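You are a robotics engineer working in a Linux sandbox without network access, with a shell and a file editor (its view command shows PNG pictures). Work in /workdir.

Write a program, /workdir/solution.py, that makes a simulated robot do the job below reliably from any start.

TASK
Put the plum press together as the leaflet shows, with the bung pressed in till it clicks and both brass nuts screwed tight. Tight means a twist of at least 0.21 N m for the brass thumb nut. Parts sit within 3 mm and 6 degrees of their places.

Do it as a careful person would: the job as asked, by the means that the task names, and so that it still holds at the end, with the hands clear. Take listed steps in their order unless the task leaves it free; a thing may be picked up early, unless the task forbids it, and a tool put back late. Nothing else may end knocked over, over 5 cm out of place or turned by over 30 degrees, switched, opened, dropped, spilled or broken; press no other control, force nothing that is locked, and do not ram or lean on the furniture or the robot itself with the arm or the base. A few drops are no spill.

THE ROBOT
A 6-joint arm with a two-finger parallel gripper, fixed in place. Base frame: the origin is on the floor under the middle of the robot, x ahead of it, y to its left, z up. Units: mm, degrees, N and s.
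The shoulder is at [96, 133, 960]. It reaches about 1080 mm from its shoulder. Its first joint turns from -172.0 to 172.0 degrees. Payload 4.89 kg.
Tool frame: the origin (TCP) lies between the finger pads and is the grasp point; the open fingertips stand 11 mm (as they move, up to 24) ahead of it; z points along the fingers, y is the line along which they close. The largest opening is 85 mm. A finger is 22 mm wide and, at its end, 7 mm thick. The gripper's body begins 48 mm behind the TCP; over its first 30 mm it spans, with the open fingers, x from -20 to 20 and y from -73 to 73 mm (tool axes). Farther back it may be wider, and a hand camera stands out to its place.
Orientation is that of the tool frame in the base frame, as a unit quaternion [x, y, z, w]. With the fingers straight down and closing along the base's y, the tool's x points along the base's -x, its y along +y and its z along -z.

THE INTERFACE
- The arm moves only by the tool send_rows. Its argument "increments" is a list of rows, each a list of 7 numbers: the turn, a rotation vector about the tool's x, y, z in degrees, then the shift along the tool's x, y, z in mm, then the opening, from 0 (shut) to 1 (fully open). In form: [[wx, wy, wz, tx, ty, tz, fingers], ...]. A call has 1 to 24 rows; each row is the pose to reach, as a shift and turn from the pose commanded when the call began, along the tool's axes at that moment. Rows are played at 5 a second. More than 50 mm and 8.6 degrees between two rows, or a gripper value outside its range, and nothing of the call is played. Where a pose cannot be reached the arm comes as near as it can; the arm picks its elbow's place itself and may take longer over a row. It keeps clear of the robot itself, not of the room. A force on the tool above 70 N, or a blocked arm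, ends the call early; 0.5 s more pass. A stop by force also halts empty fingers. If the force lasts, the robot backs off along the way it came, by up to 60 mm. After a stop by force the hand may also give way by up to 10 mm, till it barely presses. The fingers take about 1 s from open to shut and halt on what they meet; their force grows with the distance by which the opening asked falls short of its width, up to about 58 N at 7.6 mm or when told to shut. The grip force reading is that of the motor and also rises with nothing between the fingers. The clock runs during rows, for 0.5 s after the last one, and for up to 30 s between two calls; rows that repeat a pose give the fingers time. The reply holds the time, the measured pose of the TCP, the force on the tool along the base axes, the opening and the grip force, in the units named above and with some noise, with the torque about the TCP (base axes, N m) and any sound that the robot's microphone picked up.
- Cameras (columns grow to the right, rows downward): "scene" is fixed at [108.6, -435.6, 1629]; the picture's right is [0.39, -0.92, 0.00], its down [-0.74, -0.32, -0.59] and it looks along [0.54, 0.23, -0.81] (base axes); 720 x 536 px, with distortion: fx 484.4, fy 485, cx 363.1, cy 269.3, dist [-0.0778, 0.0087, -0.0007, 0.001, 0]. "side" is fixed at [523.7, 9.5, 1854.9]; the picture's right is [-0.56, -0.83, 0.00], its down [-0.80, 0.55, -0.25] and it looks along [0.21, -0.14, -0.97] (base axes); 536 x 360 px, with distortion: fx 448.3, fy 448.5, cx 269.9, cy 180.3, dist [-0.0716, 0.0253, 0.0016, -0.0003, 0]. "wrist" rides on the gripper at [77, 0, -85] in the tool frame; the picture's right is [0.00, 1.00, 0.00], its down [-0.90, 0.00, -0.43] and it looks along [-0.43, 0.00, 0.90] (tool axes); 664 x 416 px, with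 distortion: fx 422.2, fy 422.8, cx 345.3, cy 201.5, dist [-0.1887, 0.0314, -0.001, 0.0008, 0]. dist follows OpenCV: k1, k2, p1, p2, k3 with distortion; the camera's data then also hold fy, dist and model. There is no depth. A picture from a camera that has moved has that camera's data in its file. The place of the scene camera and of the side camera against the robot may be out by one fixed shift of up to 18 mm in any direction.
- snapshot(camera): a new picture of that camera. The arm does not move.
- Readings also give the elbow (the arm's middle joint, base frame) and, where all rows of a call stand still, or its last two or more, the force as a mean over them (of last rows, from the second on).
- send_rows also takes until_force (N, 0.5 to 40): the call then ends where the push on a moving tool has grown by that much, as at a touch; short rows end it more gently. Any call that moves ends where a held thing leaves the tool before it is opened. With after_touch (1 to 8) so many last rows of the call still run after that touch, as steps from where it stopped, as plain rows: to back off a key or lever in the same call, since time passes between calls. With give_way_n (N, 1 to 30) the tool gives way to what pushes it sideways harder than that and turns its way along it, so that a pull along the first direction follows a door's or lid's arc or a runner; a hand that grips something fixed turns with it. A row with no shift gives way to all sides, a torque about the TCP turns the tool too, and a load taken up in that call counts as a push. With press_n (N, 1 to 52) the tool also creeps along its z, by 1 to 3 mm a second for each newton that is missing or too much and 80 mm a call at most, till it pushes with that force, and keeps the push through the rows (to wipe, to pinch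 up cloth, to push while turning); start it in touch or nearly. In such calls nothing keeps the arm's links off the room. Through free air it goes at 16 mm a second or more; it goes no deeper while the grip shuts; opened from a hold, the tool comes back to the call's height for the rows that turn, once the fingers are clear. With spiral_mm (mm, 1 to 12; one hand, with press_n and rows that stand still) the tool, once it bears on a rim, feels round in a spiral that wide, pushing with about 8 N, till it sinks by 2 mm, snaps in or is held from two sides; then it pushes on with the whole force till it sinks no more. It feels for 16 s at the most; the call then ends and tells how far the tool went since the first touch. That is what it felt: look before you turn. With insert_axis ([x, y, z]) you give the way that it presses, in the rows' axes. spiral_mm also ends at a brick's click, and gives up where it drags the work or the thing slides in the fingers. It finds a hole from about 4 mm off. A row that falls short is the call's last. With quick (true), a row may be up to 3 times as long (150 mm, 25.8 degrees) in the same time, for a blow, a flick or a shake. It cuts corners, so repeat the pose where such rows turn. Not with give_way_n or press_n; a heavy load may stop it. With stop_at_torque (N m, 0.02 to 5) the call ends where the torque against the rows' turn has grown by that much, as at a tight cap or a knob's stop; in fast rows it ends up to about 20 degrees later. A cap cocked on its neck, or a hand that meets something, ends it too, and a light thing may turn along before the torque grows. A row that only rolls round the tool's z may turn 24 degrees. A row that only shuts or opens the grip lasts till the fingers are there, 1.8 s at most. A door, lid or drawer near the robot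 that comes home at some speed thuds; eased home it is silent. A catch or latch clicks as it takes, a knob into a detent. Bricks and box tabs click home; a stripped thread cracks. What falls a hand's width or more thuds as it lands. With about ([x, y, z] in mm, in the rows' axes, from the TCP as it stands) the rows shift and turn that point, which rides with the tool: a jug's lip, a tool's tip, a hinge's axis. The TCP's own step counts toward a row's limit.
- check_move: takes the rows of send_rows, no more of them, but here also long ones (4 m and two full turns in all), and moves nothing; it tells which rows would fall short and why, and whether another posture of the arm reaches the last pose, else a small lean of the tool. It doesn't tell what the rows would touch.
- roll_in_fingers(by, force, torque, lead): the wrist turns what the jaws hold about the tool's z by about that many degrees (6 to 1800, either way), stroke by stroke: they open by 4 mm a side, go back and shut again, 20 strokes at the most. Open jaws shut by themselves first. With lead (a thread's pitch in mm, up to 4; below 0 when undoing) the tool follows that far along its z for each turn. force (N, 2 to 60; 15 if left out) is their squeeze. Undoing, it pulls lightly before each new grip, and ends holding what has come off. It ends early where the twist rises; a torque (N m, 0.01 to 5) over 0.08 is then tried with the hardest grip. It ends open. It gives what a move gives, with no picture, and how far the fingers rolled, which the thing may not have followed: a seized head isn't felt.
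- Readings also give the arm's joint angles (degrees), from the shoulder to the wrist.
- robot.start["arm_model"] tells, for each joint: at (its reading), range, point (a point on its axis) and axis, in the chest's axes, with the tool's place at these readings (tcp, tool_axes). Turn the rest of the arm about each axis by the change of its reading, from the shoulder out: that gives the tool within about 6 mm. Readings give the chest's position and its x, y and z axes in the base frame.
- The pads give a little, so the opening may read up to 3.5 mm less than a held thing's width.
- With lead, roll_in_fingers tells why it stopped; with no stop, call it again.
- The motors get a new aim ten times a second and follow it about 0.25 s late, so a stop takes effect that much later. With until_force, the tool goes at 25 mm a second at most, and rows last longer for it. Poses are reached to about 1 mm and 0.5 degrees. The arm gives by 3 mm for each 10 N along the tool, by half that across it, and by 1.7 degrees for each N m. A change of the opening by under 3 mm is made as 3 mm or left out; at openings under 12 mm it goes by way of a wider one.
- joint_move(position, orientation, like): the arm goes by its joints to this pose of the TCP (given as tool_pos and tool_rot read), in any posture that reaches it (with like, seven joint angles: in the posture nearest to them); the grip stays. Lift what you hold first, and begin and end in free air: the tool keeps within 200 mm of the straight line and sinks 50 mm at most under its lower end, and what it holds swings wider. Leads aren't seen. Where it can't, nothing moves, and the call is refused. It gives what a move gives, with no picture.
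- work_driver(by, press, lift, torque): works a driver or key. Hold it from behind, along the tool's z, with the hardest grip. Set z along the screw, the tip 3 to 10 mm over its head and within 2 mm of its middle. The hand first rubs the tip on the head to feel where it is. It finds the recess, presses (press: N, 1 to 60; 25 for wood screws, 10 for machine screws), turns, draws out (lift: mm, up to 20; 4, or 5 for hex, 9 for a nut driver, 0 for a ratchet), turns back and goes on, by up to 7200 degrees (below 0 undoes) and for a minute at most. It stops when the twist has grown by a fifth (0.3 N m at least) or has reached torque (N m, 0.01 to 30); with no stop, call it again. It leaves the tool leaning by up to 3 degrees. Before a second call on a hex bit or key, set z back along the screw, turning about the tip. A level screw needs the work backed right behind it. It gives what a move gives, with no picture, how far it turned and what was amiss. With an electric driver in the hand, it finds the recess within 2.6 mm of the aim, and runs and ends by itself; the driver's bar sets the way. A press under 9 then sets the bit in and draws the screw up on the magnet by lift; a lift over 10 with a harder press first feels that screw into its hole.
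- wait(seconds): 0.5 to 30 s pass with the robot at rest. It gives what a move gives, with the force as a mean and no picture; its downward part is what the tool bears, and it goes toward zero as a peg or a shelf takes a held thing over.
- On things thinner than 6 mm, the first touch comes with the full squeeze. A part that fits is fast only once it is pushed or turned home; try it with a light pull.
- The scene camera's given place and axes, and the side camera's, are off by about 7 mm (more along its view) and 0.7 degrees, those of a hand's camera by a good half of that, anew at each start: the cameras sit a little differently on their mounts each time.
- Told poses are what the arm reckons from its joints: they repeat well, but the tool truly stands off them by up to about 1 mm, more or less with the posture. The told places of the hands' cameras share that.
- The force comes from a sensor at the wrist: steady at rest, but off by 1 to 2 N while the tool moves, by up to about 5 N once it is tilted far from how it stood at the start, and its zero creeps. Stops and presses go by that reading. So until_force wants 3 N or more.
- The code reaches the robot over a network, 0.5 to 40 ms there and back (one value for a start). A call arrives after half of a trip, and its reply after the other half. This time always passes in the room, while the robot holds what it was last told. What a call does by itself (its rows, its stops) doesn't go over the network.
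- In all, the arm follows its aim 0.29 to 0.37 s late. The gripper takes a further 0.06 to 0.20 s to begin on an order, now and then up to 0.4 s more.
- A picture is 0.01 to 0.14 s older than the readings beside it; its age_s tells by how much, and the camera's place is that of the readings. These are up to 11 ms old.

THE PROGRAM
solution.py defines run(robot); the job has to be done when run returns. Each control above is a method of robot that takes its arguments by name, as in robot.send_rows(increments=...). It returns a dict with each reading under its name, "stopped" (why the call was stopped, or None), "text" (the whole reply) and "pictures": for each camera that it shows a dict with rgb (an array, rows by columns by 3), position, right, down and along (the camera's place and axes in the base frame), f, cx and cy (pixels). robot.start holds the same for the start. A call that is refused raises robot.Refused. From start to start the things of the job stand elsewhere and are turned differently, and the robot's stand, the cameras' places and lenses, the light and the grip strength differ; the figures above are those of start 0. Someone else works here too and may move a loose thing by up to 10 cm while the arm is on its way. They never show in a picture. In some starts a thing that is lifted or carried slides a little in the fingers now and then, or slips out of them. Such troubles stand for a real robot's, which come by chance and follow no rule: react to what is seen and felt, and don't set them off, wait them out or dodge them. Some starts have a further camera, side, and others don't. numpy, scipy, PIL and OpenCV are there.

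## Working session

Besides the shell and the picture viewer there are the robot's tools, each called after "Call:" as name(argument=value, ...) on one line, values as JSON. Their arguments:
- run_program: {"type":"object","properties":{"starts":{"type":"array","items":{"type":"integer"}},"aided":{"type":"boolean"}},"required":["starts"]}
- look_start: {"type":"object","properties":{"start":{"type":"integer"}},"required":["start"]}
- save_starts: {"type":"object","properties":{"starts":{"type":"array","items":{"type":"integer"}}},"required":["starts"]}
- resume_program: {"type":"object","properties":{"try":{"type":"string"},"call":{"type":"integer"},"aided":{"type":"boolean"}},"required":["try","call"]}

Start 0 reads:
t: 0.0
tool_pos: [560.6, 4.8, 1080.6]
tool_rot: [0.0, 1.0, 0.0, 0.0]
force: [0.0, 0.0, 0.0]
torque: [0.0, 0.0, 0.0]
gripper_width: 85.2
gripper_force: 0.2
joint angles: [-15.0, -0.6, 0.0, 99.8, 99.1, 90.0, -15.0]
elbow: [57.1, 7.9, 1385.1]
chest position: [0.0, 0.1, 960.0]
chest axes: [[1.0, 0.0, 0.0], [0.0, 1.0, 0.0], [0.0, 0.0, 1.0]]
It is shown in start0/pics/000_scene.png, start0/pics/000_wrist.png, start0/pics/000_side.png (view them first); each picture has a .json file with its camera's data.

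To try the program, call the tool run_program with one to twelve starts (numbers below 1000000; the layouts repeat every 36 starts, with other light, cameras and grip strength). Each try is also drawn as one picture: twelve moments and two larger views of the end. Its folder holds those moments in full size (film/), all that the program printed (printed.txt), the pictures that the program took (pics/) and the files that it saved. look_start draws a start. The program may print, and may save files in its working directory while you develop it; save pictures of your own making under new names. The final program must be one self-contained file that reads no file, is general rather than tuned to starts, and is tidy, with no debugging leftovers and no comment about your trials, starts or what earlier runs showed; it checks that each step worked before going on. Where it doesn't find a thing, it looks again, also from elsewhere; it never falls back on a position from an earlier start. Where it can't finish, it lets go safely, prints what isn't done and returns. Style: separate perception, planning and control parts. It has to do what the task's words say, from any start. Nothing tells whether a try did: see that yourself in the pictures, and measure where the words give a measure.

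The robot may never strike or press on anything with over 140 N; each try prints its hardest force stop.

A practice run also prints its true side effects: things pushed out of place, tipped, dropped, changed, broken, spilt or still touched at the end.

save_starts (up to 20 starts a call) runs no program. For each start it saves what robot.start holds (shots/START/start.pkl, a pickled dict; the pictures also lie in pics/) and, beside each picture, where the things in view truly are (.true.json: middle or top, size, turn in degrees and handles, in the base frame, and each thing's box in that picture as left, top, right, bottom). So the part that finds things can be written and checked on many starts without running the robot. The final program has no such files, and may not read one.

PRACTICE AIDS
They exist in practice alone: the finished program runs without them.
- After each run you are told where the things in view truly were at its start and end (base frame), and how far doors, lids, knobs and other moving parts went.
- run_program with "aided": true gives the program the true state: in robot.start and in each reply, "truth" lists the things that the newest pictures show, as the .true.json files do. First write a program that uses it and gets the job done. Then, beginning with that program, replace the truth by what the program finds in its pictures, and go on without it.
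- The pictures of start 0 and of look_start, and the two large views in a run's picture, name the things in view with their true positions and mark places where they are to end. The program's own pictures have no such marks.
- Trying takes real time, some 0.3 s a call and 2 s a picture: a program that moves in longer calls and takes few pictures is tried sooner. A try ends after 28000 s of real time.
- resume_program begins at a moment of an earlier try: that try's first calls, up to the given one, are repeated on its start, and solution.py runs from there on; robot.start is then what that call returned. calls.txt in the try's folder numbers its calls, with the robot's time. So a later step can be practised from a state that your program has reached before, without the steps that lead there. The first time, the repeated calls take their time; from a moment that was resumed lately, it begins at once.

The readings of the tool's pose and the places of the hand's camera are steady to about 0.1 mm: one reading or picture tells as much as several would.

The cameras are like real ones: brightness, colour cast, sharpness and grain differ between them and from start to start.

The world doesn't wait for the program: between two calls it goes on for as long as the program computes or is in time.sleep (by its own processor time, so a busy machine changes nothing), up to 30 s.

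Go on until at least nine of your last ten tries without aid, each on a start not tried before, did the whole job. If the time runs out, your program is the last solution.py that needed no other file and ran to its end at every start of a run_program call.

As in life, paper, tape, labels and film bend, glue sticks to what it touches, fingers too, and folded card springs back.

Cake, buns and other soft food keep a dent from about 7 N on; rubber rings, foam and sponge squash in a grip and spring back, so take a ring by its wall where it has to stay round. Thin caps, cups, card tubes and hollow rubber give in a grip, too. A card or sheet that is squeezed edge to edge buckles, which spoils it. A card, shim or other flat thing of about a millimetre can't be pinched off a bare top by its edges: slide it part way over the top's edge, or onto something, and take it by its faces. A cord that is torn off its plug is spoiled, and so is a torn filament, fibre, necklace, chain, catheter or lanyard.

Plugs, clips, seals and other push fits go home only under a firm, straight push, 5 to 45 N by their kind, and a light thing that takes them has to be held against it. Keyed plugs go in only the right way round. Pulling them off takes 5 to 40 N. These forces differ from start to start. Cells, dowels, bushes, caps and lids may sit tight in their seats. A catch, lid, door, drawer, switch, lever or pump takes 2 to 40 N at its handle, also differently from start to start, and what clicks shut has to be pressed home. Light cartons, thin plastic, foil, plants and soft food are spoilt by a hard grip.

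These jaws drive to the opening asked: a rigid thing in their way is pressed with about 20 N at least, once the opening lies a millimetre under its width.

```bash
cd /workdir; ls -laR . | head -50; cat start0/pics/*.json; nproc; free -g; python3 -c "import cv2, numpy, scipy; print(cv2.__version__, numpy.__version__, scipy.__version__)"
```

```text
.:
total 16
drwxr-xr-x  4 agent agent 4096 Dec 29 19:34 .
drwxr-xr-x 22 root  root  4096 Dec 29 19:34 ..
drwxr-xr-x  2 agent agent 4096 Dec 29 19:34 pics
drwxr-xr-x  3 agent agent 4096 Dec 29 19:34 start0

./pics:
total 8
drwxr-xr-x 2 agent agent 4096 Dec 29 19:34 .
drwxr-xr-x 4 agent agent 4096 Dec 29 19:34 ..

./start0:
total 12
drwxr-xr-x 3 agent agent 4096 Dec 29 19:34 .
drwxr-xr-x 4 agent agent 4096 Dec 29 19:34 ..
drwxr-xr-x 2 agent agent 4096 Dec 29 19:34 pics

./start0/pics:
total 1208
drwxr-xr-x 2 agent agent   4096 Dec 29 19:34 .
drwxr-xr-x 3 agent agent   4096 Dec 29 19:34 ..
-rw-r--r-- 1 agent agent    275 Jan  1  1970 000_scene.json
-rw-r--r-- 1 agent agent 525738 Jan  1  1970 000_scene.png
-rw-r--r-- 1 agent agent    272 Jan  1  1970 000_side.json
-rw-r--r-- 1 agent agent 277460 Jan  1  1970 000_side.png
-rw-r--r-- 1 agent agent    268 Jan  1  1970 000_wrist.json
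-rw-r--r-- 1 agent agent 406546 Jan  1  1970 000_wrist.png
{"position": [108.6, -435.6, 1629.0], "right": [0.3917, -0.9201, 0.0], "down": [-0.7428, -0.3163, -0.5901], "along": [0.5429, 0.2312, -0.8074], "f": 484.4, "cx": 363.1, "cy": 269.3, "fy": 485.0, "dist": [-0.0778, 0.0087, -0.0007, 0.001, 0], "model": "radial", "age_s": 0.065}{"position": [523.7, 9.5, 1854.9], "right": [-0.565, -0.8251, 0.0], "down": [-0.7982, 0.5466, -0.253], "along": [0.2087, -0.1429, -0.9675], "f": 448.3, "cx": 269.9, "cy": 180.3, "fy": 448.5, "dist": [-0.0716, 0.0253, 0.0016, -0.0003, 0], "model": "radial", "age_s": 0.047}{"position": [484.5, 5.3, 1165.4], "right": [-0.0025, 1.0, -0.0006], "down": [0.903, 0.0025, 0.4297], "along": [0.4297, 0.0006, -0.903], "f": 422.2, "cx": 345.3, "cy": 201.5, "fy": 422.8, "dist": [-0.1887, 0.0314, -0.001, 0.0008, 0], "model": "radial", "age_s": 0.048}2
               total        used        free      shared  buff/cache   available
Mem:               3           0           3           0           0           3
Swap:              0           0           0
4.12.0 2.3.5 1.16.1
```

View /workdir/start0/pics/000_scene.png

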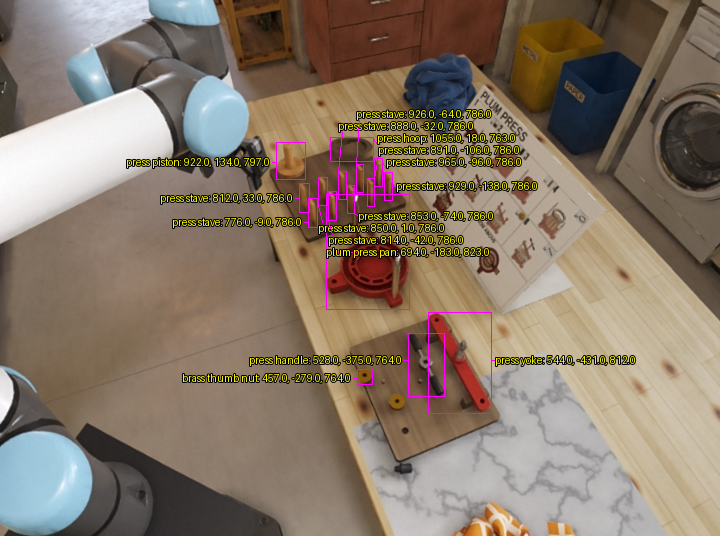

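View /workdir/start0/pics/000_wrist.png

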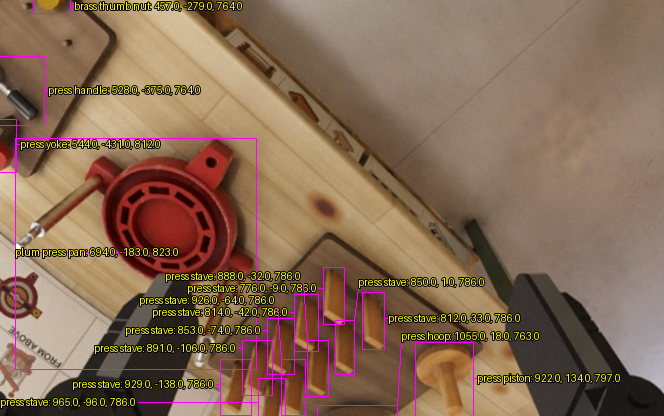

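View /workdir/start0/pics/000_side.png

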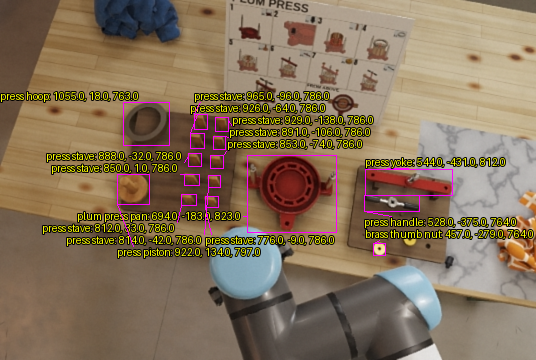

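Call:
save_starts(starts=[0,1,2,3,4,5,6,7,8,9,10,11,12,13,14,15,16,17,18,19])

```text
shots/0: start.pkl, pics/000_scene.true.json, pics/000_wrist.true.json, pics/000_side.true.json
shots/1: start.pkl, pics/000_scene.true.json, pics/000_wrist.true.json, pics/000_side.true.json
shots/2: start.pkl, pics/000_scene.true.json, pics/000_wrist.true.json, pics/000_side.true.json
shots/3: start.pkl, pics/000_scene.true.json, pics/000_wrist.true.json, pics/000_side.true.json
shots/4: start.pkl, pics/000_scene.true.json, pics/000_wrist.true.json, pics/000_side.true.json
shots/5: start.pkl, pics/000_scene.true.json, pics/000_wrist.true.json, pics/000_side.true.json
shots/6: start.pkl, pics/000_scene.true.json, pics/000_wrist.true.json, pics/000_side.true.json
shots/7: start.pkl, pics/000_scene.true.json, pics/000_wrist.true.json, pics/000_side.true.json
shots/8: start.pkl, pics/000_scene.true.json, pics/000_wrist.true.json, pics/000_side.true.json
shots/9: start.pkl, pics/000_scene.true.json, pics/000_wrist.true.json, pics/000_side.true.json
shots/10: start.pkl, pics/000_scene.true.json, pics/000_wrist.true.json, pics/000_side.true.json
shots/11: start.pkl, pics/000_scene.true.json, pics/000_wrist.true.json, pics/000_side.true.json
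shots/12: start.pkl, pics/000_scene.true.json, pics/000_wrist.true.json, pics/000_side.true.json
shots/13: start.pkl, pics/000_scene.true.json, pics/000_wrist.true.json, pics/000_side.true.json
shots/14: start.pkl, pics/000_scene.true.json, pics/000_wrist.true.json, pics/000_side.true.json
shots/15: start.pkl, pics/000_scene.true.json, pics/000_wrist.true.json, pics/000_side.true.json
shots/16: start.pkl, pics/000_scene.true.json, pics/000_wrist.true.json, pics/000_side.true.json
shots/17: start.pkl, pics/000_scene.true.json, pics/000_wrist.true.json, pics/000_side.true.json
shots/18: start.pkl, pics/000_scene.true.json, pics/000_wrist.true.json, pics/000_side.true.json
shots/19: start.pkl, pics/000_scene.true.json, pics/000_wrist.true.json, pics/000_side.true.json
```

Call:
look_start(start=1)

```text
t: 0.0
tool_pos: [472.2, 228.3, 1069.9]
tool_rot: [0.0, 1.0, 0.0, 0.0]
force: [0.0, 0.0, 0.0]
torque: [0.0, 0.0, 0.0]
gripper_width: 85.3
gripper_force: 0.1
joint angles: [12.5, -4.5, 0.0, 105.1, 100.5, 90.0, 12.4]
elbow: [26.1, 0.0, 1384.0]
chest position: [-0.1, 0.0, 959.9]
chest axes: [[1.0, 0.0, 0.0], [0.0, 1.0, 0.0], [0.0, 0.0, 1.0]]
pictures: runs/002_start1/pics/000_scene.png, runs/002_start1/pics/000_wrist.png, runs/002_start1/pics/000_side.png
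```

```bash
cd /workdir; ls -R shots/0 runs; cat shots/0/pics/000_scene.true.json; echo; python3 -c "
import pickle
d=pickle.load(open('shots/0/start.pkl','rb'))
for k,v in d.items():
    if k=='pictures':
        for c,p in v.items(): print(c,{a:(b if a!='rgb' else b.shape) for a,b in p.items()})
    else: print(k,v)
"
```

```text
runs:
002_start1

runs/002_start1:
pics

runs/002_start1/pics:
000_scene.json
000_scene.png
000_side.json
000_side.png
000_wrist.json
000_wrist.png

shots/0:
pics
start.pkl

shots/0/pics:
000_scene.json
000_scene.png
000_scene.true.json
000_side.json
000_side.png
000_side.true.json
000_wrist.json
000_wrist.png
000_wrist.true.json
{"time_s": 0.0, "things": [{"name": "plum press pan", "centre": [694.0, -183.0, 823.0], "size": [212.0, 188.0, 166.0], "yaw": -130.0, "tilt": 0, "foot_top_z": [740.0, 906.0], "box": [326, 194, 409, 309]}, {"name": "press stave", "centre": [812.0, 33.0, 786.0], "size": [22.0, 8.0, 85.0], "yaw": -130.0, "tilt": 0, "foot_top_z": [744.0, 829.0], "box": [299, 183, 309, 212]}, {"name": "press stave", "centre": [776.0, -9.0, 786.0], "size": [22.0, 8.0, 85.0], "yaw": -130.0, "tilt": 0, "foot_top_z": [744.0, 829.0], "box": [308, 198, 317, 227]}, {"name": "press stave", "centre": [850.0, 1.0, 786.0], "size": [22.0, 8.0, 85.0], "yaw": -130.0, "tilt": 0, "foot_top_z": [744.0, 829.0], "box": [318, 177, 327, 205]}, {"name": "press stave", "centre": [814.0, -42.0, 786.0], "size": [22.0, 8.0, 85.0], "yaw": -130.0, "tilt": 0, "foot_top_z": [744.0, 829.0], "box": [328, 191, 336, 220]}, {"name": "press stave", "centre": [888.0, -32.0, 786.0], "size": [22.0, 8.0, 85.0], "yaw": -130.0, "tilt": 0, "foot_top_z": [744.0, 829.0], "box": [338, 171, 346, 199]}, {"name": "press stave", "centre": [853.0, -74.0, 786.0], "size": [22.0, 8.0, 85.0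], "yaw": -130.0, "tilt": 0, "foot_top_z": [744.0, 829.0], "box": [347, 185, 354, 213]}, {"name": "press stave", "centre": [926.0, -64.0, 786.0], "size": [22.0, 8.0, 85.0], "yaw": -130.0, "tilt": 0, "foot_top_z": [744.0, 829.0], "box": [356, 164, 363, 192]}, {"name": "press stave", "centre": [891.0, -106.0, 786.0], "size": [22.0, 8.0, 85.0], "yaw": -130.0, "tilt": 0, "foot_top_z": [744.0, 829.0], "box": [367, 178, 374, 206]}, {"name": "press stave", "centre": [965.0, -96.0, 786.0], "size": [22.0, 8.0, 85.0], "yaw": -130.0, "tilt": 0, "foot_top_z": [744.0, 829.0], "box": [374, 158, 382, 186]}, {"name": "press stave", "centre": [929.0, -138.0, 786.0], "size": [22.0, 8.0, 85.0], "yaw": -130.0, "tilt": 0, "foot_top_z": [744.0, 829.0], "box": [384, 172, 392, 200]}, {"name": "press hoop", "centre": [1055.0, 18.0, 763.0], "size": [119.0, 119.0, 17.0], "yaw": -148.0, "tilt": 14, "foot_top_z": [736.0, 790.0], "box": [330, 137, 373, 161]}, {"name": "press piston", "centre": [922.0, 134.0, 797.0], "size": [74.0, 74.0, 82.0], "yaw": -47.0, "tilt": 0, "foot_top_z": [756.0, 838.0], "box": [276, 142, 305, 179]}, {"name": "press yoke", "centre": [544.0, -431.0, 812.0], "size": [210.0, 24.0, 104.0], "yaw": -135.0, "tilt": 0, "foot_top_z": [760.0, 864.0], "box": [428, 312, 491, 413]}, {"name": "press handle", "centre": [528.0, -375.0, 764.0], "size": [136.0, 24.0, 16.0], "yaw": 44.0, "tilt": 0, "foot_top_z": [756.0, 772.0], "box": [408, 333, 444, 396]}, {"name": "brass thumb nut", "centre": [457.0, -279.0, 764.0], "size": [29.0, 29.0, 16.0], "yaw": 130.0, "tilt": 0, "foot_top_z": [756.0, 772.0], "box": [357, 369, 372, 384]}]}
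stopped None
text t: 0.0
tool_pos: [560.6, 4.8, 1080.6]
tool_rot: [0.0, 1.0, 0.0, 0.0]
force: [0.0, 0.0, 0.0]
torque: [0.0, 0.0, 0.0]
gripper_width: 85.2
gripper_force: 0.2
joint angles: [-15.0, -0.6, 0.0, 99.8, 99.1, 90.0, -15.0]
elbow: [57.1, 7.9, 1385.1]
chest position: [0.0, 0.1, 960.0]
chest axes: [[1.0, 0.0, 0.0], [0.0, 1.0, 0.0], [0.0, 0.0, 1.0]]
t 0.0
tool_pos [560.6, 4.8, 1080.6]
tool_rot [0.0, 1.0, 0.0, 0.0]
force [0.0, 0.0, 0.0]
torque [0.0, 0.0, 0.0]
gripper_width 85.2
gripper_force 0.2
joint angles [-15.0, -0.6, 0.0, 99.8, 99.1, 90.0, -15.0]
elbow [57.1, 7.9, 1385.1]
chest position [0.0, 0.1, 960.0]
chest axes [[1.0, 0.0, 0.0], [0.0, 1.0, 0.0], [0.0, 0.0, 1.0]]
scene {'position': array([ 108.6, -435.6, 1629. ]), 'right': array([ 0.3917, -0.9201,  0.    ]), 'down': array([-0.7428, -0.3163, -0.5901]), 'along': array([ 0.5429,  0.2312, -0.8074]), 'f': 484.4, 'cx': 363.1, 'cy': 269.3, 'fy': 485.0, 'dist': array([-0.0778,  0.0087, -0.0007,  0.001 ,  0.    ]), 'model': 'radial', 'age_s': 0.065, 'rgb': (536, 720, 3)}
wrist {'position': array([ 484.5,    5.3, 1165.4]), 'right': array([-2.5e-03,  1.0e+00, -6.0e-04]), 'down': array([0.903 , 0.0025, 0.4297]), 'along': array([ 4.297e-01,  6.000e-04, -9.030e-01]), 'f': 422.2, 'cx': 345.3, 'cy': 201.5, 'fy': 422.8, 'dist': array([-0.1887,  0.0314, -0.001 ,  0.0008,  0.    ]), 'model': 'radial', 'age_s': 0.048, 'rgb': (416, 664, 3)}
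side {'position': array([ 523.7,    9.5, 1854.9]), 'right': array([-0.565 , -0.8251,  0.    ]), 'down': array([-0.7982,  0.5466, -0.253 ]), 'along': array([ 0.2087, -0.1429, -0.9675]), 'f': 448.3, 'cx': 269.9, 'cy': 180.3, 'fy': 448.5, 'dist': array([-0.0716,  0.0253,  0.0016, -0.0003,  0.    ]), 'model': 'radial', 'age_s': 0.047, 'rgb': (360, 536, 3)}
arm_model {'at': [-14.98, -0.65, 0.0, 99.77, 99.13, 90.0, -14.98], 'range': [[-170.0, 170.0], [-95.0, 112.0], [0.0, 0.0], [2.0, 164.0], [-66.0, 273.0], [-170.0, 170.0], [-175.0, 175.0]], 'point': [[60.0, 0.0, 0.0], [95.7, 133.3, 0.0], [95.7, 133.3, 0.0], [57.2, 8.0, 425.0], [431.1, -92.0, 362.8], [463.9, 30.6, 362.8], [560.5, 4.8, 262.8]], 'axis': [[0.0, 0.0, 1.0], [0.2585, 0.966, 0.0], [0.0, 0.0, 0.0], [0.2585, 0.966, 0.0], [-0.2585, -0.966, 0.0], [-0.966, 0.2585, -0.0002], [0.0002, 0.0, -1.0]], 'slides': [False, False, False, False, False, False, False], 'tcp': [560.5, 4.8, 120.8], 'tool_axes': [[-1.0, 0.0001, -0.0002], [0.0001, 1.0, 0.0], [0.0002, 0.0, -1.0]]}
```

View /workdir/runs/002_start1/pics/000_scene.png

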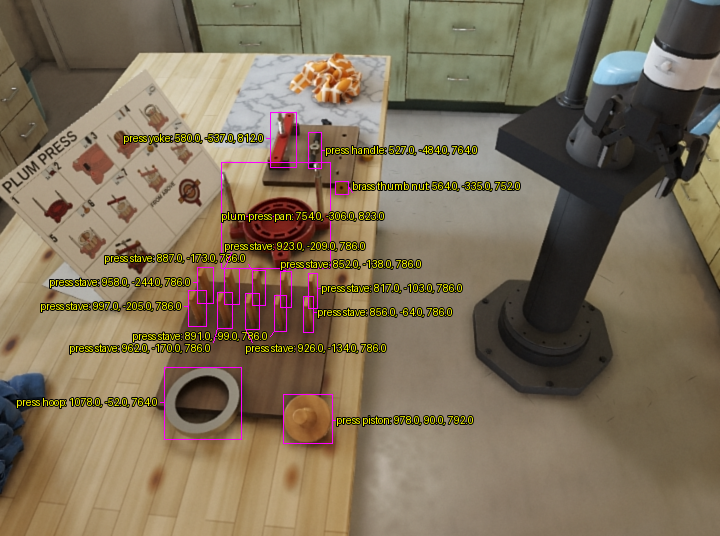

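```bash
cd /workdir; mkdir -p tmp; cat > tools.py <<'EOF'
import pickle, json, numpy as np, cv2
def load(s):
    return pickle.load(open(f'/workdir/shots/{s}/start.pkl','rb'))
def truth(s):
    out=[]
    import glob
    for f in sorted(glob.glob(f'/workdir/shots/{s}/pics/*.true.json')):
        for t in json.load(open(f))['things']:
            if not any(o['name']==t['name'] and o['centre']==t['centre'] for o in out): out.append(t)
    return out
def save(p,rgb): cv2.imwrite(p,cv2.cvtColor(np.ascontiguousarray(rgb),cv2.COLOR_RGB2BGR))
def grid(ims,n):
    h=max(i.shape[0] for i in ims); w=max(i.shape[1] for i in ims)
    rows=(len(ims)+n-1)//n
    g=np.zeros((rows*h,n*w,3),np.uint8)
    for k,i in enumerate(ims):
        g[k//n*h:k//n*h+i.shape[0],k%n*w:k%n*w+i.shape[1]]=i
    return g
EOF
python3 -c "
from tools import *
for g in range(0,20,6):
    ims=[load(s)['pictures']['scene']['rgb'] for s in range(g,min(20,g+6))]
    save(f'tmp/g{g}.png',grid(ims,3))
for s in range(20):
    d=load(s); print(s,d['tool_pos'],list(d['pictures']),d['pictures']['scene']['position'], d['chest position'])
    for t in truth(s):
        if 'stave' not in t['name']: print('   ',t['name'],t['centre'],t['size'],t['yaw'],t['tilt'],t['foot_top_z'])
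    st=[t for t in truth(s) if 'stave' in t['name']]
    print('   staves',len(st),st[0]['size'],st[0]['foot_top_z'],[t['yaw'] for t in st], set(t['tilt'] for t in st))
"
```

```text
0 [560.6, 4.8, 1080.6] ['scene', 'wrist', 'side'] [ 108.6 -435.6 1629. ] [0.0, 0.1, 960.0]
    plum press pan [694.0, -183.0, 823.0] [212.0, 188.0, 166.0] -130.0 0 [740.0, 906.0]
    press hoop [1055.0, 18.0, 763.0] [119.0, 119.0, 17.0] -148.0 14 [736.0, 790.0]
    press piston [922.0, 134.0, 797.0] [74.0, 74.0, 82.0] -47.0 0 [756.0, 838.0]
    press yoke [544.0, -431.0, 812.0] [210.0, 24.0, 104.0] -135.0 0 [760.0, 864.0]
    press handle [528.0, -375.0, 764.0] [136.0, 24.0, 16.0] 44.0 0 [756.0, 772.0]
    brass thumb nut [457.0, -279.0, 764.0] [29.0, 29.0, 16.0] 130.0 0 [756.0, 772.0]
   staves 10 [22.0, 8.0, 85.0] [744.0, 829.0] [-130.0, -130.0, -130.0, -130.0, -130.0, -130.0, -130.0, -130.0, -130.0, -130.0] {0}
1 [472.2, 228.3, 1069.9] ['scene', 'wrist', 'side'] [1151.5  435.7 1543.8] [-0.1, 0.0, 959.9]
    plum press pan [754.0, -306.0, 823.0] [212.0, 188.0, 166.0] 147.0 0 [740.0, 906.0]
    press hoop [1078.0, -52.0, 764.0] [119.0, 119.0, 17.0] 169.0 0 [756.0, 773.0]
    press piston [978.0, 90.0, 792.0] [74.0, 74.0, 82.0] 77.0 26 [733.0, 851.0]
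    press yoke [580.0, -537.0, 812.0] [210.0, 24.0, 104.0] -135.0 0 [760.0, 864.0]
    press handle [527.0, -484.0, 764.0] [136.0, 24.0, 16.0] -135.0 0 [756.0, 772.0]
    brass thumb nut [564.0, -335.0, 752.0] [29.0, 29.0, 16.0] -28.0 49 [733.0, 772.0]
   staves 10 [22.0, 8.0, 85.0] [744.0, 829.0] [-135.0, -135.0, -135.0, -135.0, -135.0, -135.0, -135.0, -135.0, -135.0, -135.0] {0}
2 [552.3, 315.7, 1005.2] ['scene', 'wrist', 'side'] [  74.5 -340.6 1713.6] [-0.1, -0.0, 959.9]
    plum press pan [717.0, -204.0, 823.0] [212.0, 188.0, 166.0] -141.0 0 [740.0, 906.0]
    press hoop [1069.0, 38.0, 758.0] [119.0, 119.0, 17.0] -143.0 10 [736.0, 780.0]
    press piston [880.0, 207.0, 797.0] [74.0, 74.0, 82.0] -59.0 0 [756.0, 838.0]
    press yoke [509.0, -396.0, 812.0] [210.0, 24.0, 104.0] -135.0 0 [760.0, 864.0]
    press handle [459.0, -359.0, 764.0] [136.0, 24.0, 16.0] 49.0 0 [756.0, 772.0]
    brass thumb nut [411.0, -264.0, 764.0] [29.0, 29.0, 16.0] -160.0 0 [756.0, 772.0]
   staves 10 [22.0, 8.0, 85.0] [744.0, 829.0] [-135.0, -135.0, -135.0, -135.0, -135.0, -135.0, -135.0, -135.0, -135.0, -135.0] {0}
3 [377.7, -432.0, 1092.3] ['scene', 'wrist', 'side'] [ 722.9  572.8 1543.4] [0.1, -0.0, 960.0]
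    plum press pan [710.0, -290.0, 823.0] [212.0, 188.0, 166.0] -151.0 0 [740.0, 906.0]
    press hoop [1022.0, 7.0, 764.0] [119.0, 119.0, 17.0] -100.0 0 [756.0, 773.0]
    press piston [885.0, 147.0, 797.0] [74.0, 74.0, 82.0] -150.0 0 [756.0, 838.0]
    press yoke [509.0, -467.0, 812.0] [210.0, 24.0, 104.0] -135.0 0 [760.0, 864.0]
    press handle [472.0, -424.0, 764.0] [136.0, 24.0, 16.0] -119.0 0 [756.0, 772.0]
    brass thumb nut [526.0, -225.0, 748.0] [29.0, 29.0, 16.0] -107.0 0 [740.0, 756.0]
   staves 10 [22.0, 8.0, 85.0] [744.0, 829.0] [-135.0, -135.0, -135.0, -135.0, -135.0, -135.0, -135.0, -135.0, -135.0, -135.0] {0}
4 [451.0, 364.6, 1099.7] ['scene', 'wrist', 'side'] [ 771.4  644.8 1593.3] [0.0, -0.0, 960.1]
    plum press pan [722.0, -125.0, 823.0] [212.0, 188.0, 166.0] 142.0 0 [740.0, 906.0]
    press hoop [994.0, 72.0, 764.0] [119.0, 119.0, 17.0] -132.0 0 [756.0, 773.0]
    press piston [879.0, 207.0, 797.0] [74.0, 74.0, 82.0] 108.0 0 [756.0, 838.0]
    press yoke [544.0, -361.0, 812.0] [210.0, 24.0, 104.0] -135.0 0 [760.0, 864.0]
    press handle [491.0, -308.0, 764.0] [136.0, 24.0, 16.0] -135.0 0 [756.0, 772.0]
    brass thumb nut [499.0, -169.0, 764.0] [29.0, 29.0, 16.0] -39.0 0 [756.0, 772.0]
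   staves 10 [22.0, 8.0, 85.0] [744.0, 829.0] [-132.0, -132.0, -132.0, -132.0, -132.0, -132.0, -132.0, -132.0, -132.0, -132.0] {0}
5 [427.1, -291.7, 1077.1] ['scene', 'wrist', 'side'] [ 928.2  608.2 1502.1] [-0.1, 0.1, 959.9]
    plum press pan [689.0, -103.0, 823.0] [212.0, 188.0, 166.0] -136.0 0 [740.0, 906.0]
    press hoop [1046.0, 93.0, 764.0] [119.0, 119.0, 17.0] -116.0 0 [756.0, 773.0]
    press piston [905.0, 213.0, 797.0] [74.0, 74.0, 82.0] -116.0 0 [756.0, 838.0]
    press yoke [545.0, -360.0, 812.0] [210.0, 24.0, 104.0] -135.0 0 [760.0, 864.0]
    press handle [605.0, -217.0, 748.0] [136.0, 24.0, 16.0] 135.0 0 [740.0, 756.0]
    brass thumb nut [504.0, -242.0, 764.0] [29.0, 29.0, 16.0] -177.0 0 [756.0, 772.0]
   staves 10 [22.0, 8.0, 85.0] [744.0, 829.0] [-137.0, -137.0, -137.0, -137.0, -137.0, -137.0, -137.0, -137.0, -137.0, -137.0] {0}
6 [445.9, 225.3, 1002.0] ['scene', 'wrist', 'side'] [ 897.8  584.4 1563.5] [-0.1, 0.0, 960.0]
    plum press pan [652.0, -279.0, 823.0] [212.0, 188.0, 166.0] -128.0 0 [740.0, 906.0]
    press hoop [1047.0, -91.0, 760.0] [119.0, 119.0, 17.0] -92.0 12 [738.0, 782.0]
    press piston [865.0, 10.0, 797.0] [74.0, 74.0, 82.0] 90.0 0 [756.0, 838.0]
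    press yoke [504.0, -563.0, 812.0] [210.0, 24.0, 104.0] -142.0 0 [760.0, 864.0]
    press handle [458.0, -504.0, 764.0] [136.0, 24.0, 16.0] -142.0 0 [756.0, 772.0]
    brass thumb nut [489.0, -358.0, 764.0] [29.0, 29.0, 16.0] 117.0 0 [756.0, 772.0]
   staves 10 [22.0, 8.0, 85.0] [744.0, 829.0] [-135.0, -135.0, -135.0, -135.0, -135.0, -135.0, -135.0, -135.0, -135.0, -135.0] {0}
7 [497.1, -296.1, 1089.0] ['scene', 'wrist', 'side'] [ 725.8  538.1 1554.2] [0.0, -0.0, 959.9]
    plum press pan [801.0, -286.0, 823.0] [212.0, 188.0, 166.0] -41.0 0 [740.0, 906.0]
    press hoop [1111.0, -44.0, 760.0] [119.0, 119.0, 17.0] -48.0 11 [736.0, 784.0]
    press piston [929.0, 119.0, 797.0] [74.0, 74.0, 82.0] -76.0 0 [756.0, 838.0]
    press yoke [580.0, -466.0, 812.0] [210.0, 24.0, 104.0] -135.0 0 [760.0, 864.0]
    press handle [527.0, -413.0, 764.0] [136.0, 24.0, 16.0] -135.0 0 [756.0, 772.0]
    brass thumb nut [570.0, -219.0, 748.0] [29.0, 29.0, 16.0] -50.0 0 [740.0, 756.0]
   staves 10 [22.0, 8.0, 85.0] [744.0, 829.0] [-134.0, -134.0, -134.0, -134.0, -134.0, -134.0, -134.0, -134.0, -134.0, -134.0] {0}
8 [462.5, -298.2, 1073.9] ['scene', 'wrist', 'side'] [1061.6  644.9 1902.7] [0.1, 0.1, 959.9]
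    plum press pan [666.0, -155.0, 823.0] [212.0, 188.0, 166.0] -120.0 0 [740.0, 906.0]
    press hoop [1000.0, 52.0, 764.0] [119.0, 119.0, 17.0] 104.0 0 [756.0, 773.0]
    press piston [940.0, 202.0, 791.0] [74.0, 74.0, 82.0] 79.0 22 [734.0, 849.0]
    press yoke [509.0, -396.0, 812.0] [210.0, 24.0, 104.0] -135.0 0 [760.0, 864.0]
    press handle [456.0, -343.0, 764.0] [136.0, 24.0, 16.0] -135.0 0 [756.0, 772.0]
    brass thumb nut [453.0, -250.0, 764.0] [29.0, 29.0, 16.0] -135.0 0 [756.0, 772.0]
   staves 10 [22.0, 8.0, 85.0] [744.0, 829.0] [-135.0, -135.0, -135.0, -135.0, -135.0, -135.0, -135.0, -135.0, -135.0, -135.0] {0}
9 [398.4, -249.5, 1015.7] ['scene', 'wrist', 'side'] [ 925.8  455.4 1489.2] [0.1, -0.2, 960.0]
    plum press pan [718.0, -303.0, 823.0] [212.0, 188.0, 166.0] -42.0 0 [740.0, 906.0]
    press hoop [1080.0, -129.0, 760.0] [119.0, 119.0, 17.0] 34.0 12 [736.0, 784.0]
    press piston [913.0, -91.0, 797.0] [74.0, 74.0, 82.0] 126.0 0 [756.0, 838.0]
    press yoke [545.0, -573.0, 812.0] [210.0, 24.0, 104.0] -135.0 0 [760.0, 864.0]
    press handle [598.0, -596.0, 748.0] [136.0, 24.0, 16.0] -138.0 0 [740.0, 756.0]
    brass thumb nut [466.0, -386.0, 751.0] [29.0, 29.0, 16.0] 57.0 35 [734.0, 769.0]
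   staves 10 [22.0, 8.0, 85.0] [744.0, 829.0] [-135.0, -135.0, -135.0, -135.0, -135.0, -135.0, -135.0, -135.0, -135.0, -135.0] {0}
10 [465.4, -367.1, 1015.9] ['scene', 'wrist', 'side'] [ 814.7  227.8 1604.1] [0.0, -0.2, 960.0]
    plum press pan [645.0, -343.0, 823.0] [212.0, 188.0, 166.0] -43.0 0 [740.0, 906.0]
    press hoop [935.0, -163.0, 764.0] [119.0, 119.0, 17.0] -138.0 0 [756.0, 773.0]
    press piston [846.0, -62.0, 797.0] [74.0, 74.0, 82.0] -138.0 0 [756.0, 838.0]
    press yoke [474.0, -573.0, 812.0] [210.0, 24.0, 104.0] -135.0 0 [760.0, 864.0]
    press handle [551.0, -569.0, 748.0] [136.0, 24.0, 16.0] -129.0 0 [740.0, 756.0]
    brass thumb nut [499.0, -372.0, 748.0] [29.0, 29.0, 16.0] -106.0 180 [740.0, 756.0]
   staves 10 [22.0, 8.0, 85.0] [744.0, 829.0] [-138.0, -138.0, -138.0, -138.0, -138.0, -138.0, -138.0, -138.0, -138.0, -138.0] {0}
11 [417.8, -273.9, 997.3] ['scene', 'wrist', 'side'] [1073.9  495.6 1525.9] [0.1, 0.0, 960.0]
    plum press pan [723.0, -220.0, 823.0] [212.0, 188.0, 166.0] 132.0 0 [740.0, 906.0]
    press hoop [1074.0, 6.0, 763.0] [119.0, 119.0, 17.0] 176.0 14 [735.0, 791.0]
    press piston [944.0, 159.0, 797.0] [74.0, 74.0, 82.0] -4.0 0 [756.0, 838.0]
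    press yoke [544.0, -431.0, 812.0] [210.0, 24.0, 104.0] -135.0 0 [760.0, 864.0]
    press handle [634.0, -417.0, 752.0] [136.0, 24.0, 16.0] -137.0 90 [740.0, 764.0]
    brass thumb nut [414.0, -325.0, 764.0] [29.0, 29.0, 16.0] -9.0 0 [756.0, 772.0]
   staves 10 [22.0, 8.0, 85.0] [744.0, 829.0] [-139.0, -139.0, -139.0, -139.0, -139.0, -139.0, -139.0, -139.0, -139.0, -139.0] {0}
12 [308.6, -370.4, 1058.7] ['scene', 'wrist', 'side'] [ 704.7  488.7 1618.8] [-0.1, -0.1, 960.1]
    plum press pan [599.0, -131.0, 823.0] [212.0, 188.0, 166.0] -131.0 0 [740.0, 906.0]
    press hoop [960.0, 42.0, 764.0] [119.0, 119.0, 17.0] 122.0 0 [756.0, 773.0]
    press piston [788.0, 117.0, 797.0] [74.0, 74.0, 82.0] 169.0 0 [756.0, 838.0]
    press yoke [478.0, -415.0, 812.0] [210.0, 24.0, 104.0] -135.0 0 [760.0, 864.0]
    press handle [425.0, -362.0, 764.0] [136.0, 24.0, 16.0] -135.0 0 [756.0, 772.0]
    brass thumb nut [436.0, -191.0, 748.0] [29.0, 29.0, 16.0] 17.0 0 [740.0, 756.0]
   staves 10 [22.0, 8.0, 85.0] [744.0, 829.0] [-135.0, -135.0, -135.0, -135.0, -135.0, -135.0, -135.0, -135.0, -135.0, -135.0] {0}
13 [417.5, -224.3, 1063.2] ['scene', 'wrist', 'side'] [ 863.6  487.6 1517.6] [0.2, 0.2, 960.0]
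    plum press pan [612.0, -219.0, 823.0] [212.0, 188.0, 166.0] -138.0 0 [740.0, 906.0]
    press hoop [962.0, -56.0, 764.0] [119.0, 119.0, 17.0] 138.0 0 [756.0, 773.0]
    press piston [832.0, 88.0, 797.0] [74.0, 74.0, 82.0] -48.0 0 [756.0, 838.0]
    press yoke [474.0, -502.0, 812.0] [210.0, 24.0, 104.0] -135.0 0 [760.0, 864.0]
    press handle [497.0, -398.0, 764.0] [136.0, 24.0, 16.0] -131.0 0 [756.0, 772.0]
    brass thumb nut [349.0, -342.0, 748.0] [29.0, 29.0, 16.0] 151.0 0 [740.0, 756.0]
   staves 10 [22.0, 8.0, 85.0] [744.0, 829.0] [-135.0, -135.0, -135.0, -135.0, -135.0, -135.0, -135.0, -135.0, -135.0, -135.0] {0}
14 [468.5, -382.0, 1056.0] ['scene', 'wrist', 'side'] [ 954.2  418.7 1532.2] [0.1, -0.0, 960.0]
    plum press pan [606.0, -230.0, 823.0] [212.0, 188.0, 166.0] -139.0 0 [740.0, 906.0]
    press hoop [977.0, -77.0, 764.0] [119.0, 119.0, 17.0] 144.0 0 [756.0, 773.0]
    press piston [838.0, 88.0, 797.0] [74.0, 74.0, 82.0] -124.0 0 [756.0, 838.0]
    press yoke [474.0, -502.0, 812.0] [210.0, 24.0, 104.0] -135.0 0 [760.0, 864.0]
    press handle [677.0, -373.0, 748.0] [136.0, 24.0, 16.0] -127.0 0 [740.0, 756.0]
    brass thumb nut [404.0, -333.0, 764.0] [29.0, 29.0, 16.0] -140.0 0 [756.0, 772.0]
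   staves 10 [22.0, 8.0, 85.0] [744.0, 829.0] [-137.0, -137.0, -137.0, -137.0, -137.0, -137.0, -137.0, -137.0, -137.0, -137.0] {0}
15 [558.9, -42.4, 1055.2] ['scene', 'wrist', 'side'] [1099.2  323.7 1616.2] [-0.0, 0.1, 960.0]
    plum press pan [746.0, -343.0, 823.0] [212.0, 188.0, 166.0] 137.0 0 [740.0, 906.0]
    press hoop [1077.0, -49.0, 759.0] [119.0, 119.0, 17.0] -106.0 10 [737.0, 780.0]
    press piston [921.0, 79.0, 797.0] [74.0, 74.0, 82.0] 138.0 0 [756.0, 838.0]
    press yoke [544.0, -508.0, 812.0] [210.0, 24.0, 104.0] -140.0 0 [760.0, 864.0]
    press handle [496.0, -451.0, 764.0] [136.0, 24.0, 16.0] -140.0 0 [756.0, 772.0]
    brass thumb nut [574.0, -264.0, 748.0] [29.0, 29.0, 16.0] 43.0 0 [740.0, 756.0]
   staves 10 [22.0, 8.0, 85.0] [744.0, 829.0] [-132.0, -132.0, -132.0, -132.0, -132.0, -132.0, -132.0, -132.0, -132.0, -132.0] {0}
16 [560.6, -14.1, 1054.3] ['scene', 'wrist', 'side'] [ -76.  -558.2 1551. ] [0.1, 0.0, 960.2]
    plum press pan [659.0, -354.0, 823.0] [212.0, 188.0, 166.0] -124.0 0 [740.0, 906.0]
    press hoop [1057.0, -185.0, 760.0] [119.0, 119.0, 17.0] -101.0 11 [739.0, 781.0]
    press piston [849.0, -46.0, 797.0] [74.0, 74.0, 82.0] 170.0 0 [756.0, 838.0]
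    press yoke [528.0, -596.0, 812.0] [210.0, 24.0, 104.0] -133.0 0 [760.0, 864.0]
    press handle [473.0, -545.0, 764.0] [136.0, 24.0, 16.0] -133.0 0 [756.0, 772.0]
    brass thumb nut [449.0, -500.0, 764.0] [29.0, 29.0, 16.0] -127.0 0 [756.0, 772.0]
   staves 10 [22.0, 8.0, 85.0] [744.0, 829.0] [-137.0, -137.0, -137.0, -137.0, -137.0, -137.0, -137.0, -137.0, -137.0, -137.0] {0}
17 [390.5, -362.4, 1018.0] ['scene', 'wrist', 'side'] [1018.2  355.6 1588.7] [0.2, 0.1, 959.8]
    plum press pan [757.0, -377.0, 823.0] [212.0, 188.0, 166.0] 39.0 0 [740.0, 906.0]
    press hoop [1101.0, -135.0, 758.0] [119.0, 119.0, 17.0] 139.0 10 [736.0, 781.0]
    press piston [878.0, -22.0, 797.0] [74.0, 74.0, 82.0] 73.0 0 [756.0, 838.0]
    press yoke [563.0, -554.0, 812.0] [210.0, 24.0, 104.0] -129.0 0 [760.0, 864.0]
    press handle [533.0, -491.0, 764.0] [136.0, 24.0, 16.0] -119.0 0 [756.0, 772.0]
    brass thumb nut [476.0, -465.0, 764.0] [29.0, 29.0, 16.0] 140.0 0 [756.0, 772.0]
   staves 10 [22.0, 8.0, 85.0] [744.0, 829.0] [-135.0, -135.0, -135.0, -135.0, -135.0, -135.0, -135.0, -135.0, -135.0, -135.0] {0}
18 [543.3, 136.2, 1042.2] ['scene', 'wrist', 'side'] [ 760.4  417.6 1551.1] [0.2, 0.1, 959.9]
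    plum press pan [724.0, -358.0, 823.0] [212.0, 188.0, 166.0] 136.0 0 [740.0, 906.0]
    press hoop [980.0, -146.0, 764.0] [119.0, 119.0, 17.0] 141.0 0 [756.0, 773.0]
    press piston [855.0, 28.0, 797.0] [74.0, 74.0, 82.0] 179.0 0 [756.0, 838.0]
    press yoke [544.0, -612.0, 812.0] [210.0, 24.0, 104.0] -164.0 0 [760.0, 864.0]
    press handle [505.0, -539.0, 764.0] [136.0, 24.0, 16.0] 26.0 0 [756.0, 772.0]
    brass thumb nut [520.0, -258.0, 748.0] [29.0, 29.0, 16.0] 168.0 0 [740.0, 756.0]
   staves 10 [22.0, 8.0, 85.0] [744.0, 829.0] [-134.0, -134.0, -134.0, -134.0, -134.0, -134.0, -134.0, -134.0, -134.0, -134.0] {0}
19 [397.7, -457.1, 1033.0] ['scene', 'wrist', 'side'] [ 950.2  508.2 1522.7] [-0.2, -0.0, 959.9]
    plum press pan [631.0, -182.0, 823.0] [212.0, 188.0, 166.0] -149.0 0 [740.0, 906.0]
    press hoop [969.0, -7.0, 764.0] [119.0, 119.0, 17.0] -103.0 0 [756.0, 773.0]
    press piston [878.0, 117.0, 797.0] [74.0, 74.0, 82.0] 2.0 0 [756.0, 838.0]
    press yoke [474.0, -431.0, 812.0] [210.0, 24.0, 104.0] -135.0 0 [760.0, 864.0]
    press handle [551.0, -428.0, 748.0] [136.0, 24.0, 16.0] -143.0 0 [740.0, 756.0]
    brass thumb nut [372.0, -251.0, 753.0] [29.0, 29.0, 16.0] -137.0 90 [734.0, 772.0]
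   staves 10 [22.0, 8.0, 85.0] [744.0, 829.0] [-135.0, -135.0, -135.0, -135.0, -135.0, -135.0, -135.0, -135.0, -135.0, -135.0] {0}
```

View /workdir/tmp/g0.png

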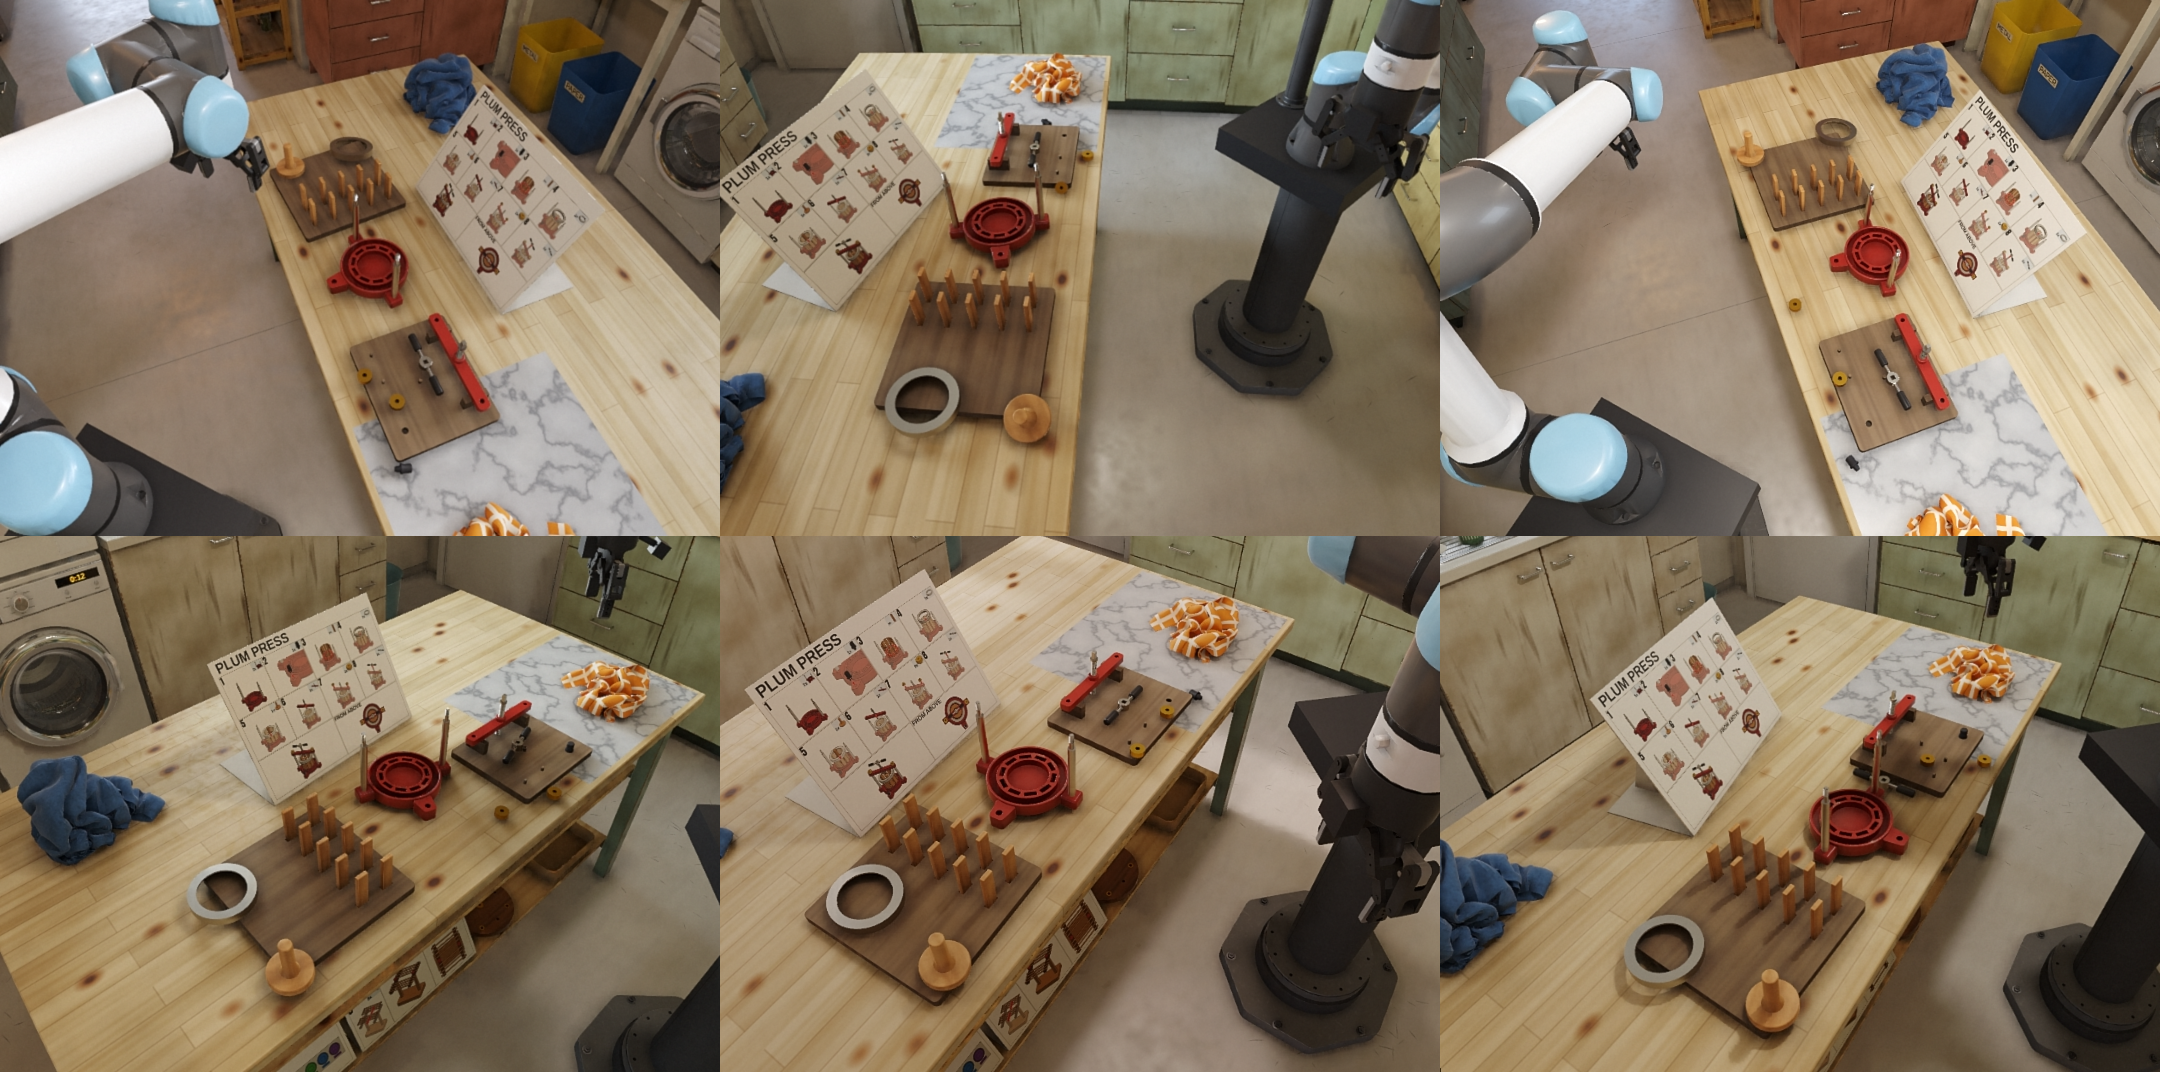

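Call:
save_starts(starts=[20,21,22,23,24,25,26,27,28,29,30,31,32,33,34,35,36,37,72,73])

```text
shots/20: start.pkl, pics/000_scene.true.json, pics/000_wrist.true.json, pics/000_side.true.json
shots/21: start.pkl, pics/000_scene.true.json, pics/000_wrist.true.json, pics/000_side.true.json
shots/22: start.pkl, pics/000_scene.true.json, pics/000_wrist.true.json, pics/000_side.true.json
shots/23: start.pkl, pics/000_scene.true.json, pics/000_wrist.true.json, pics/000_side.true.json
shots/24: start.pkl, pics/000_scene.true.json, pics/000_wrist.true.json, pics/000_side.true.json
shots/25: start.pkl, pics/000_scene.true.json, pics/000_wrist.true.json, pics/000_side.true.json
shots/26: start.pkl, pics/000_scene.true.json, pics/000_wrist.true.json, pics/000_side.true.json
shots/27: start.pkl, pics/000_scene.true.json, pics/000_wrist.true.json, pics/000_side.true.json
shots/28: start.pkl, pics/000_scene.true.json, pics/000_wrist.true.json, pics/000_side.true.json
shots/29: start.pkl, pics/000_scene.true.json, pics/000_wrist.true.json, pics/000_side.true.json
shots/30: start.pkl, pics/000_scene.true.json, pics/000_wrist.true.json, pics/000_side.true.json
shots/31: start.pkl, pics/000_scene.true.json, pics/000_wrist.true.json, pics/000_side.true.json
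shots/32: start.pkl, pics/000_scene.true.json, pics/000_wrist.true.json, pics/000_side.true.json
shots/33: start.pkl, pics/000_scene.true.json, pics/000_wrist.true.json, pics/000_side.true.json
shots/34: start.pkl, pics/000_scene.true.json, pics/000_wrist.true.json, pics/000_side.true.json
shots/35: start.pkl, pics/000_scene.true.json, pics/000_wrist.true.json, pics/000_side.true.json
shots/36: start.pkl, pics/000_scene.true.json, pics/000_wrist.true.json, pics/000_side.true.json
shots/37: start.pkl, pics/000_scene.true.json, pics/000_wrist.true.json, pics/000_side.true.json
shots/72: start.pkl, pics/000_scene.true.json, pics/000_wrist.true.json, pics/000_side.true.json
shots/73: start.pkl, pics/000_scene.true.json, pics/000_wrist.true.json, pics/000_side.true.json
```

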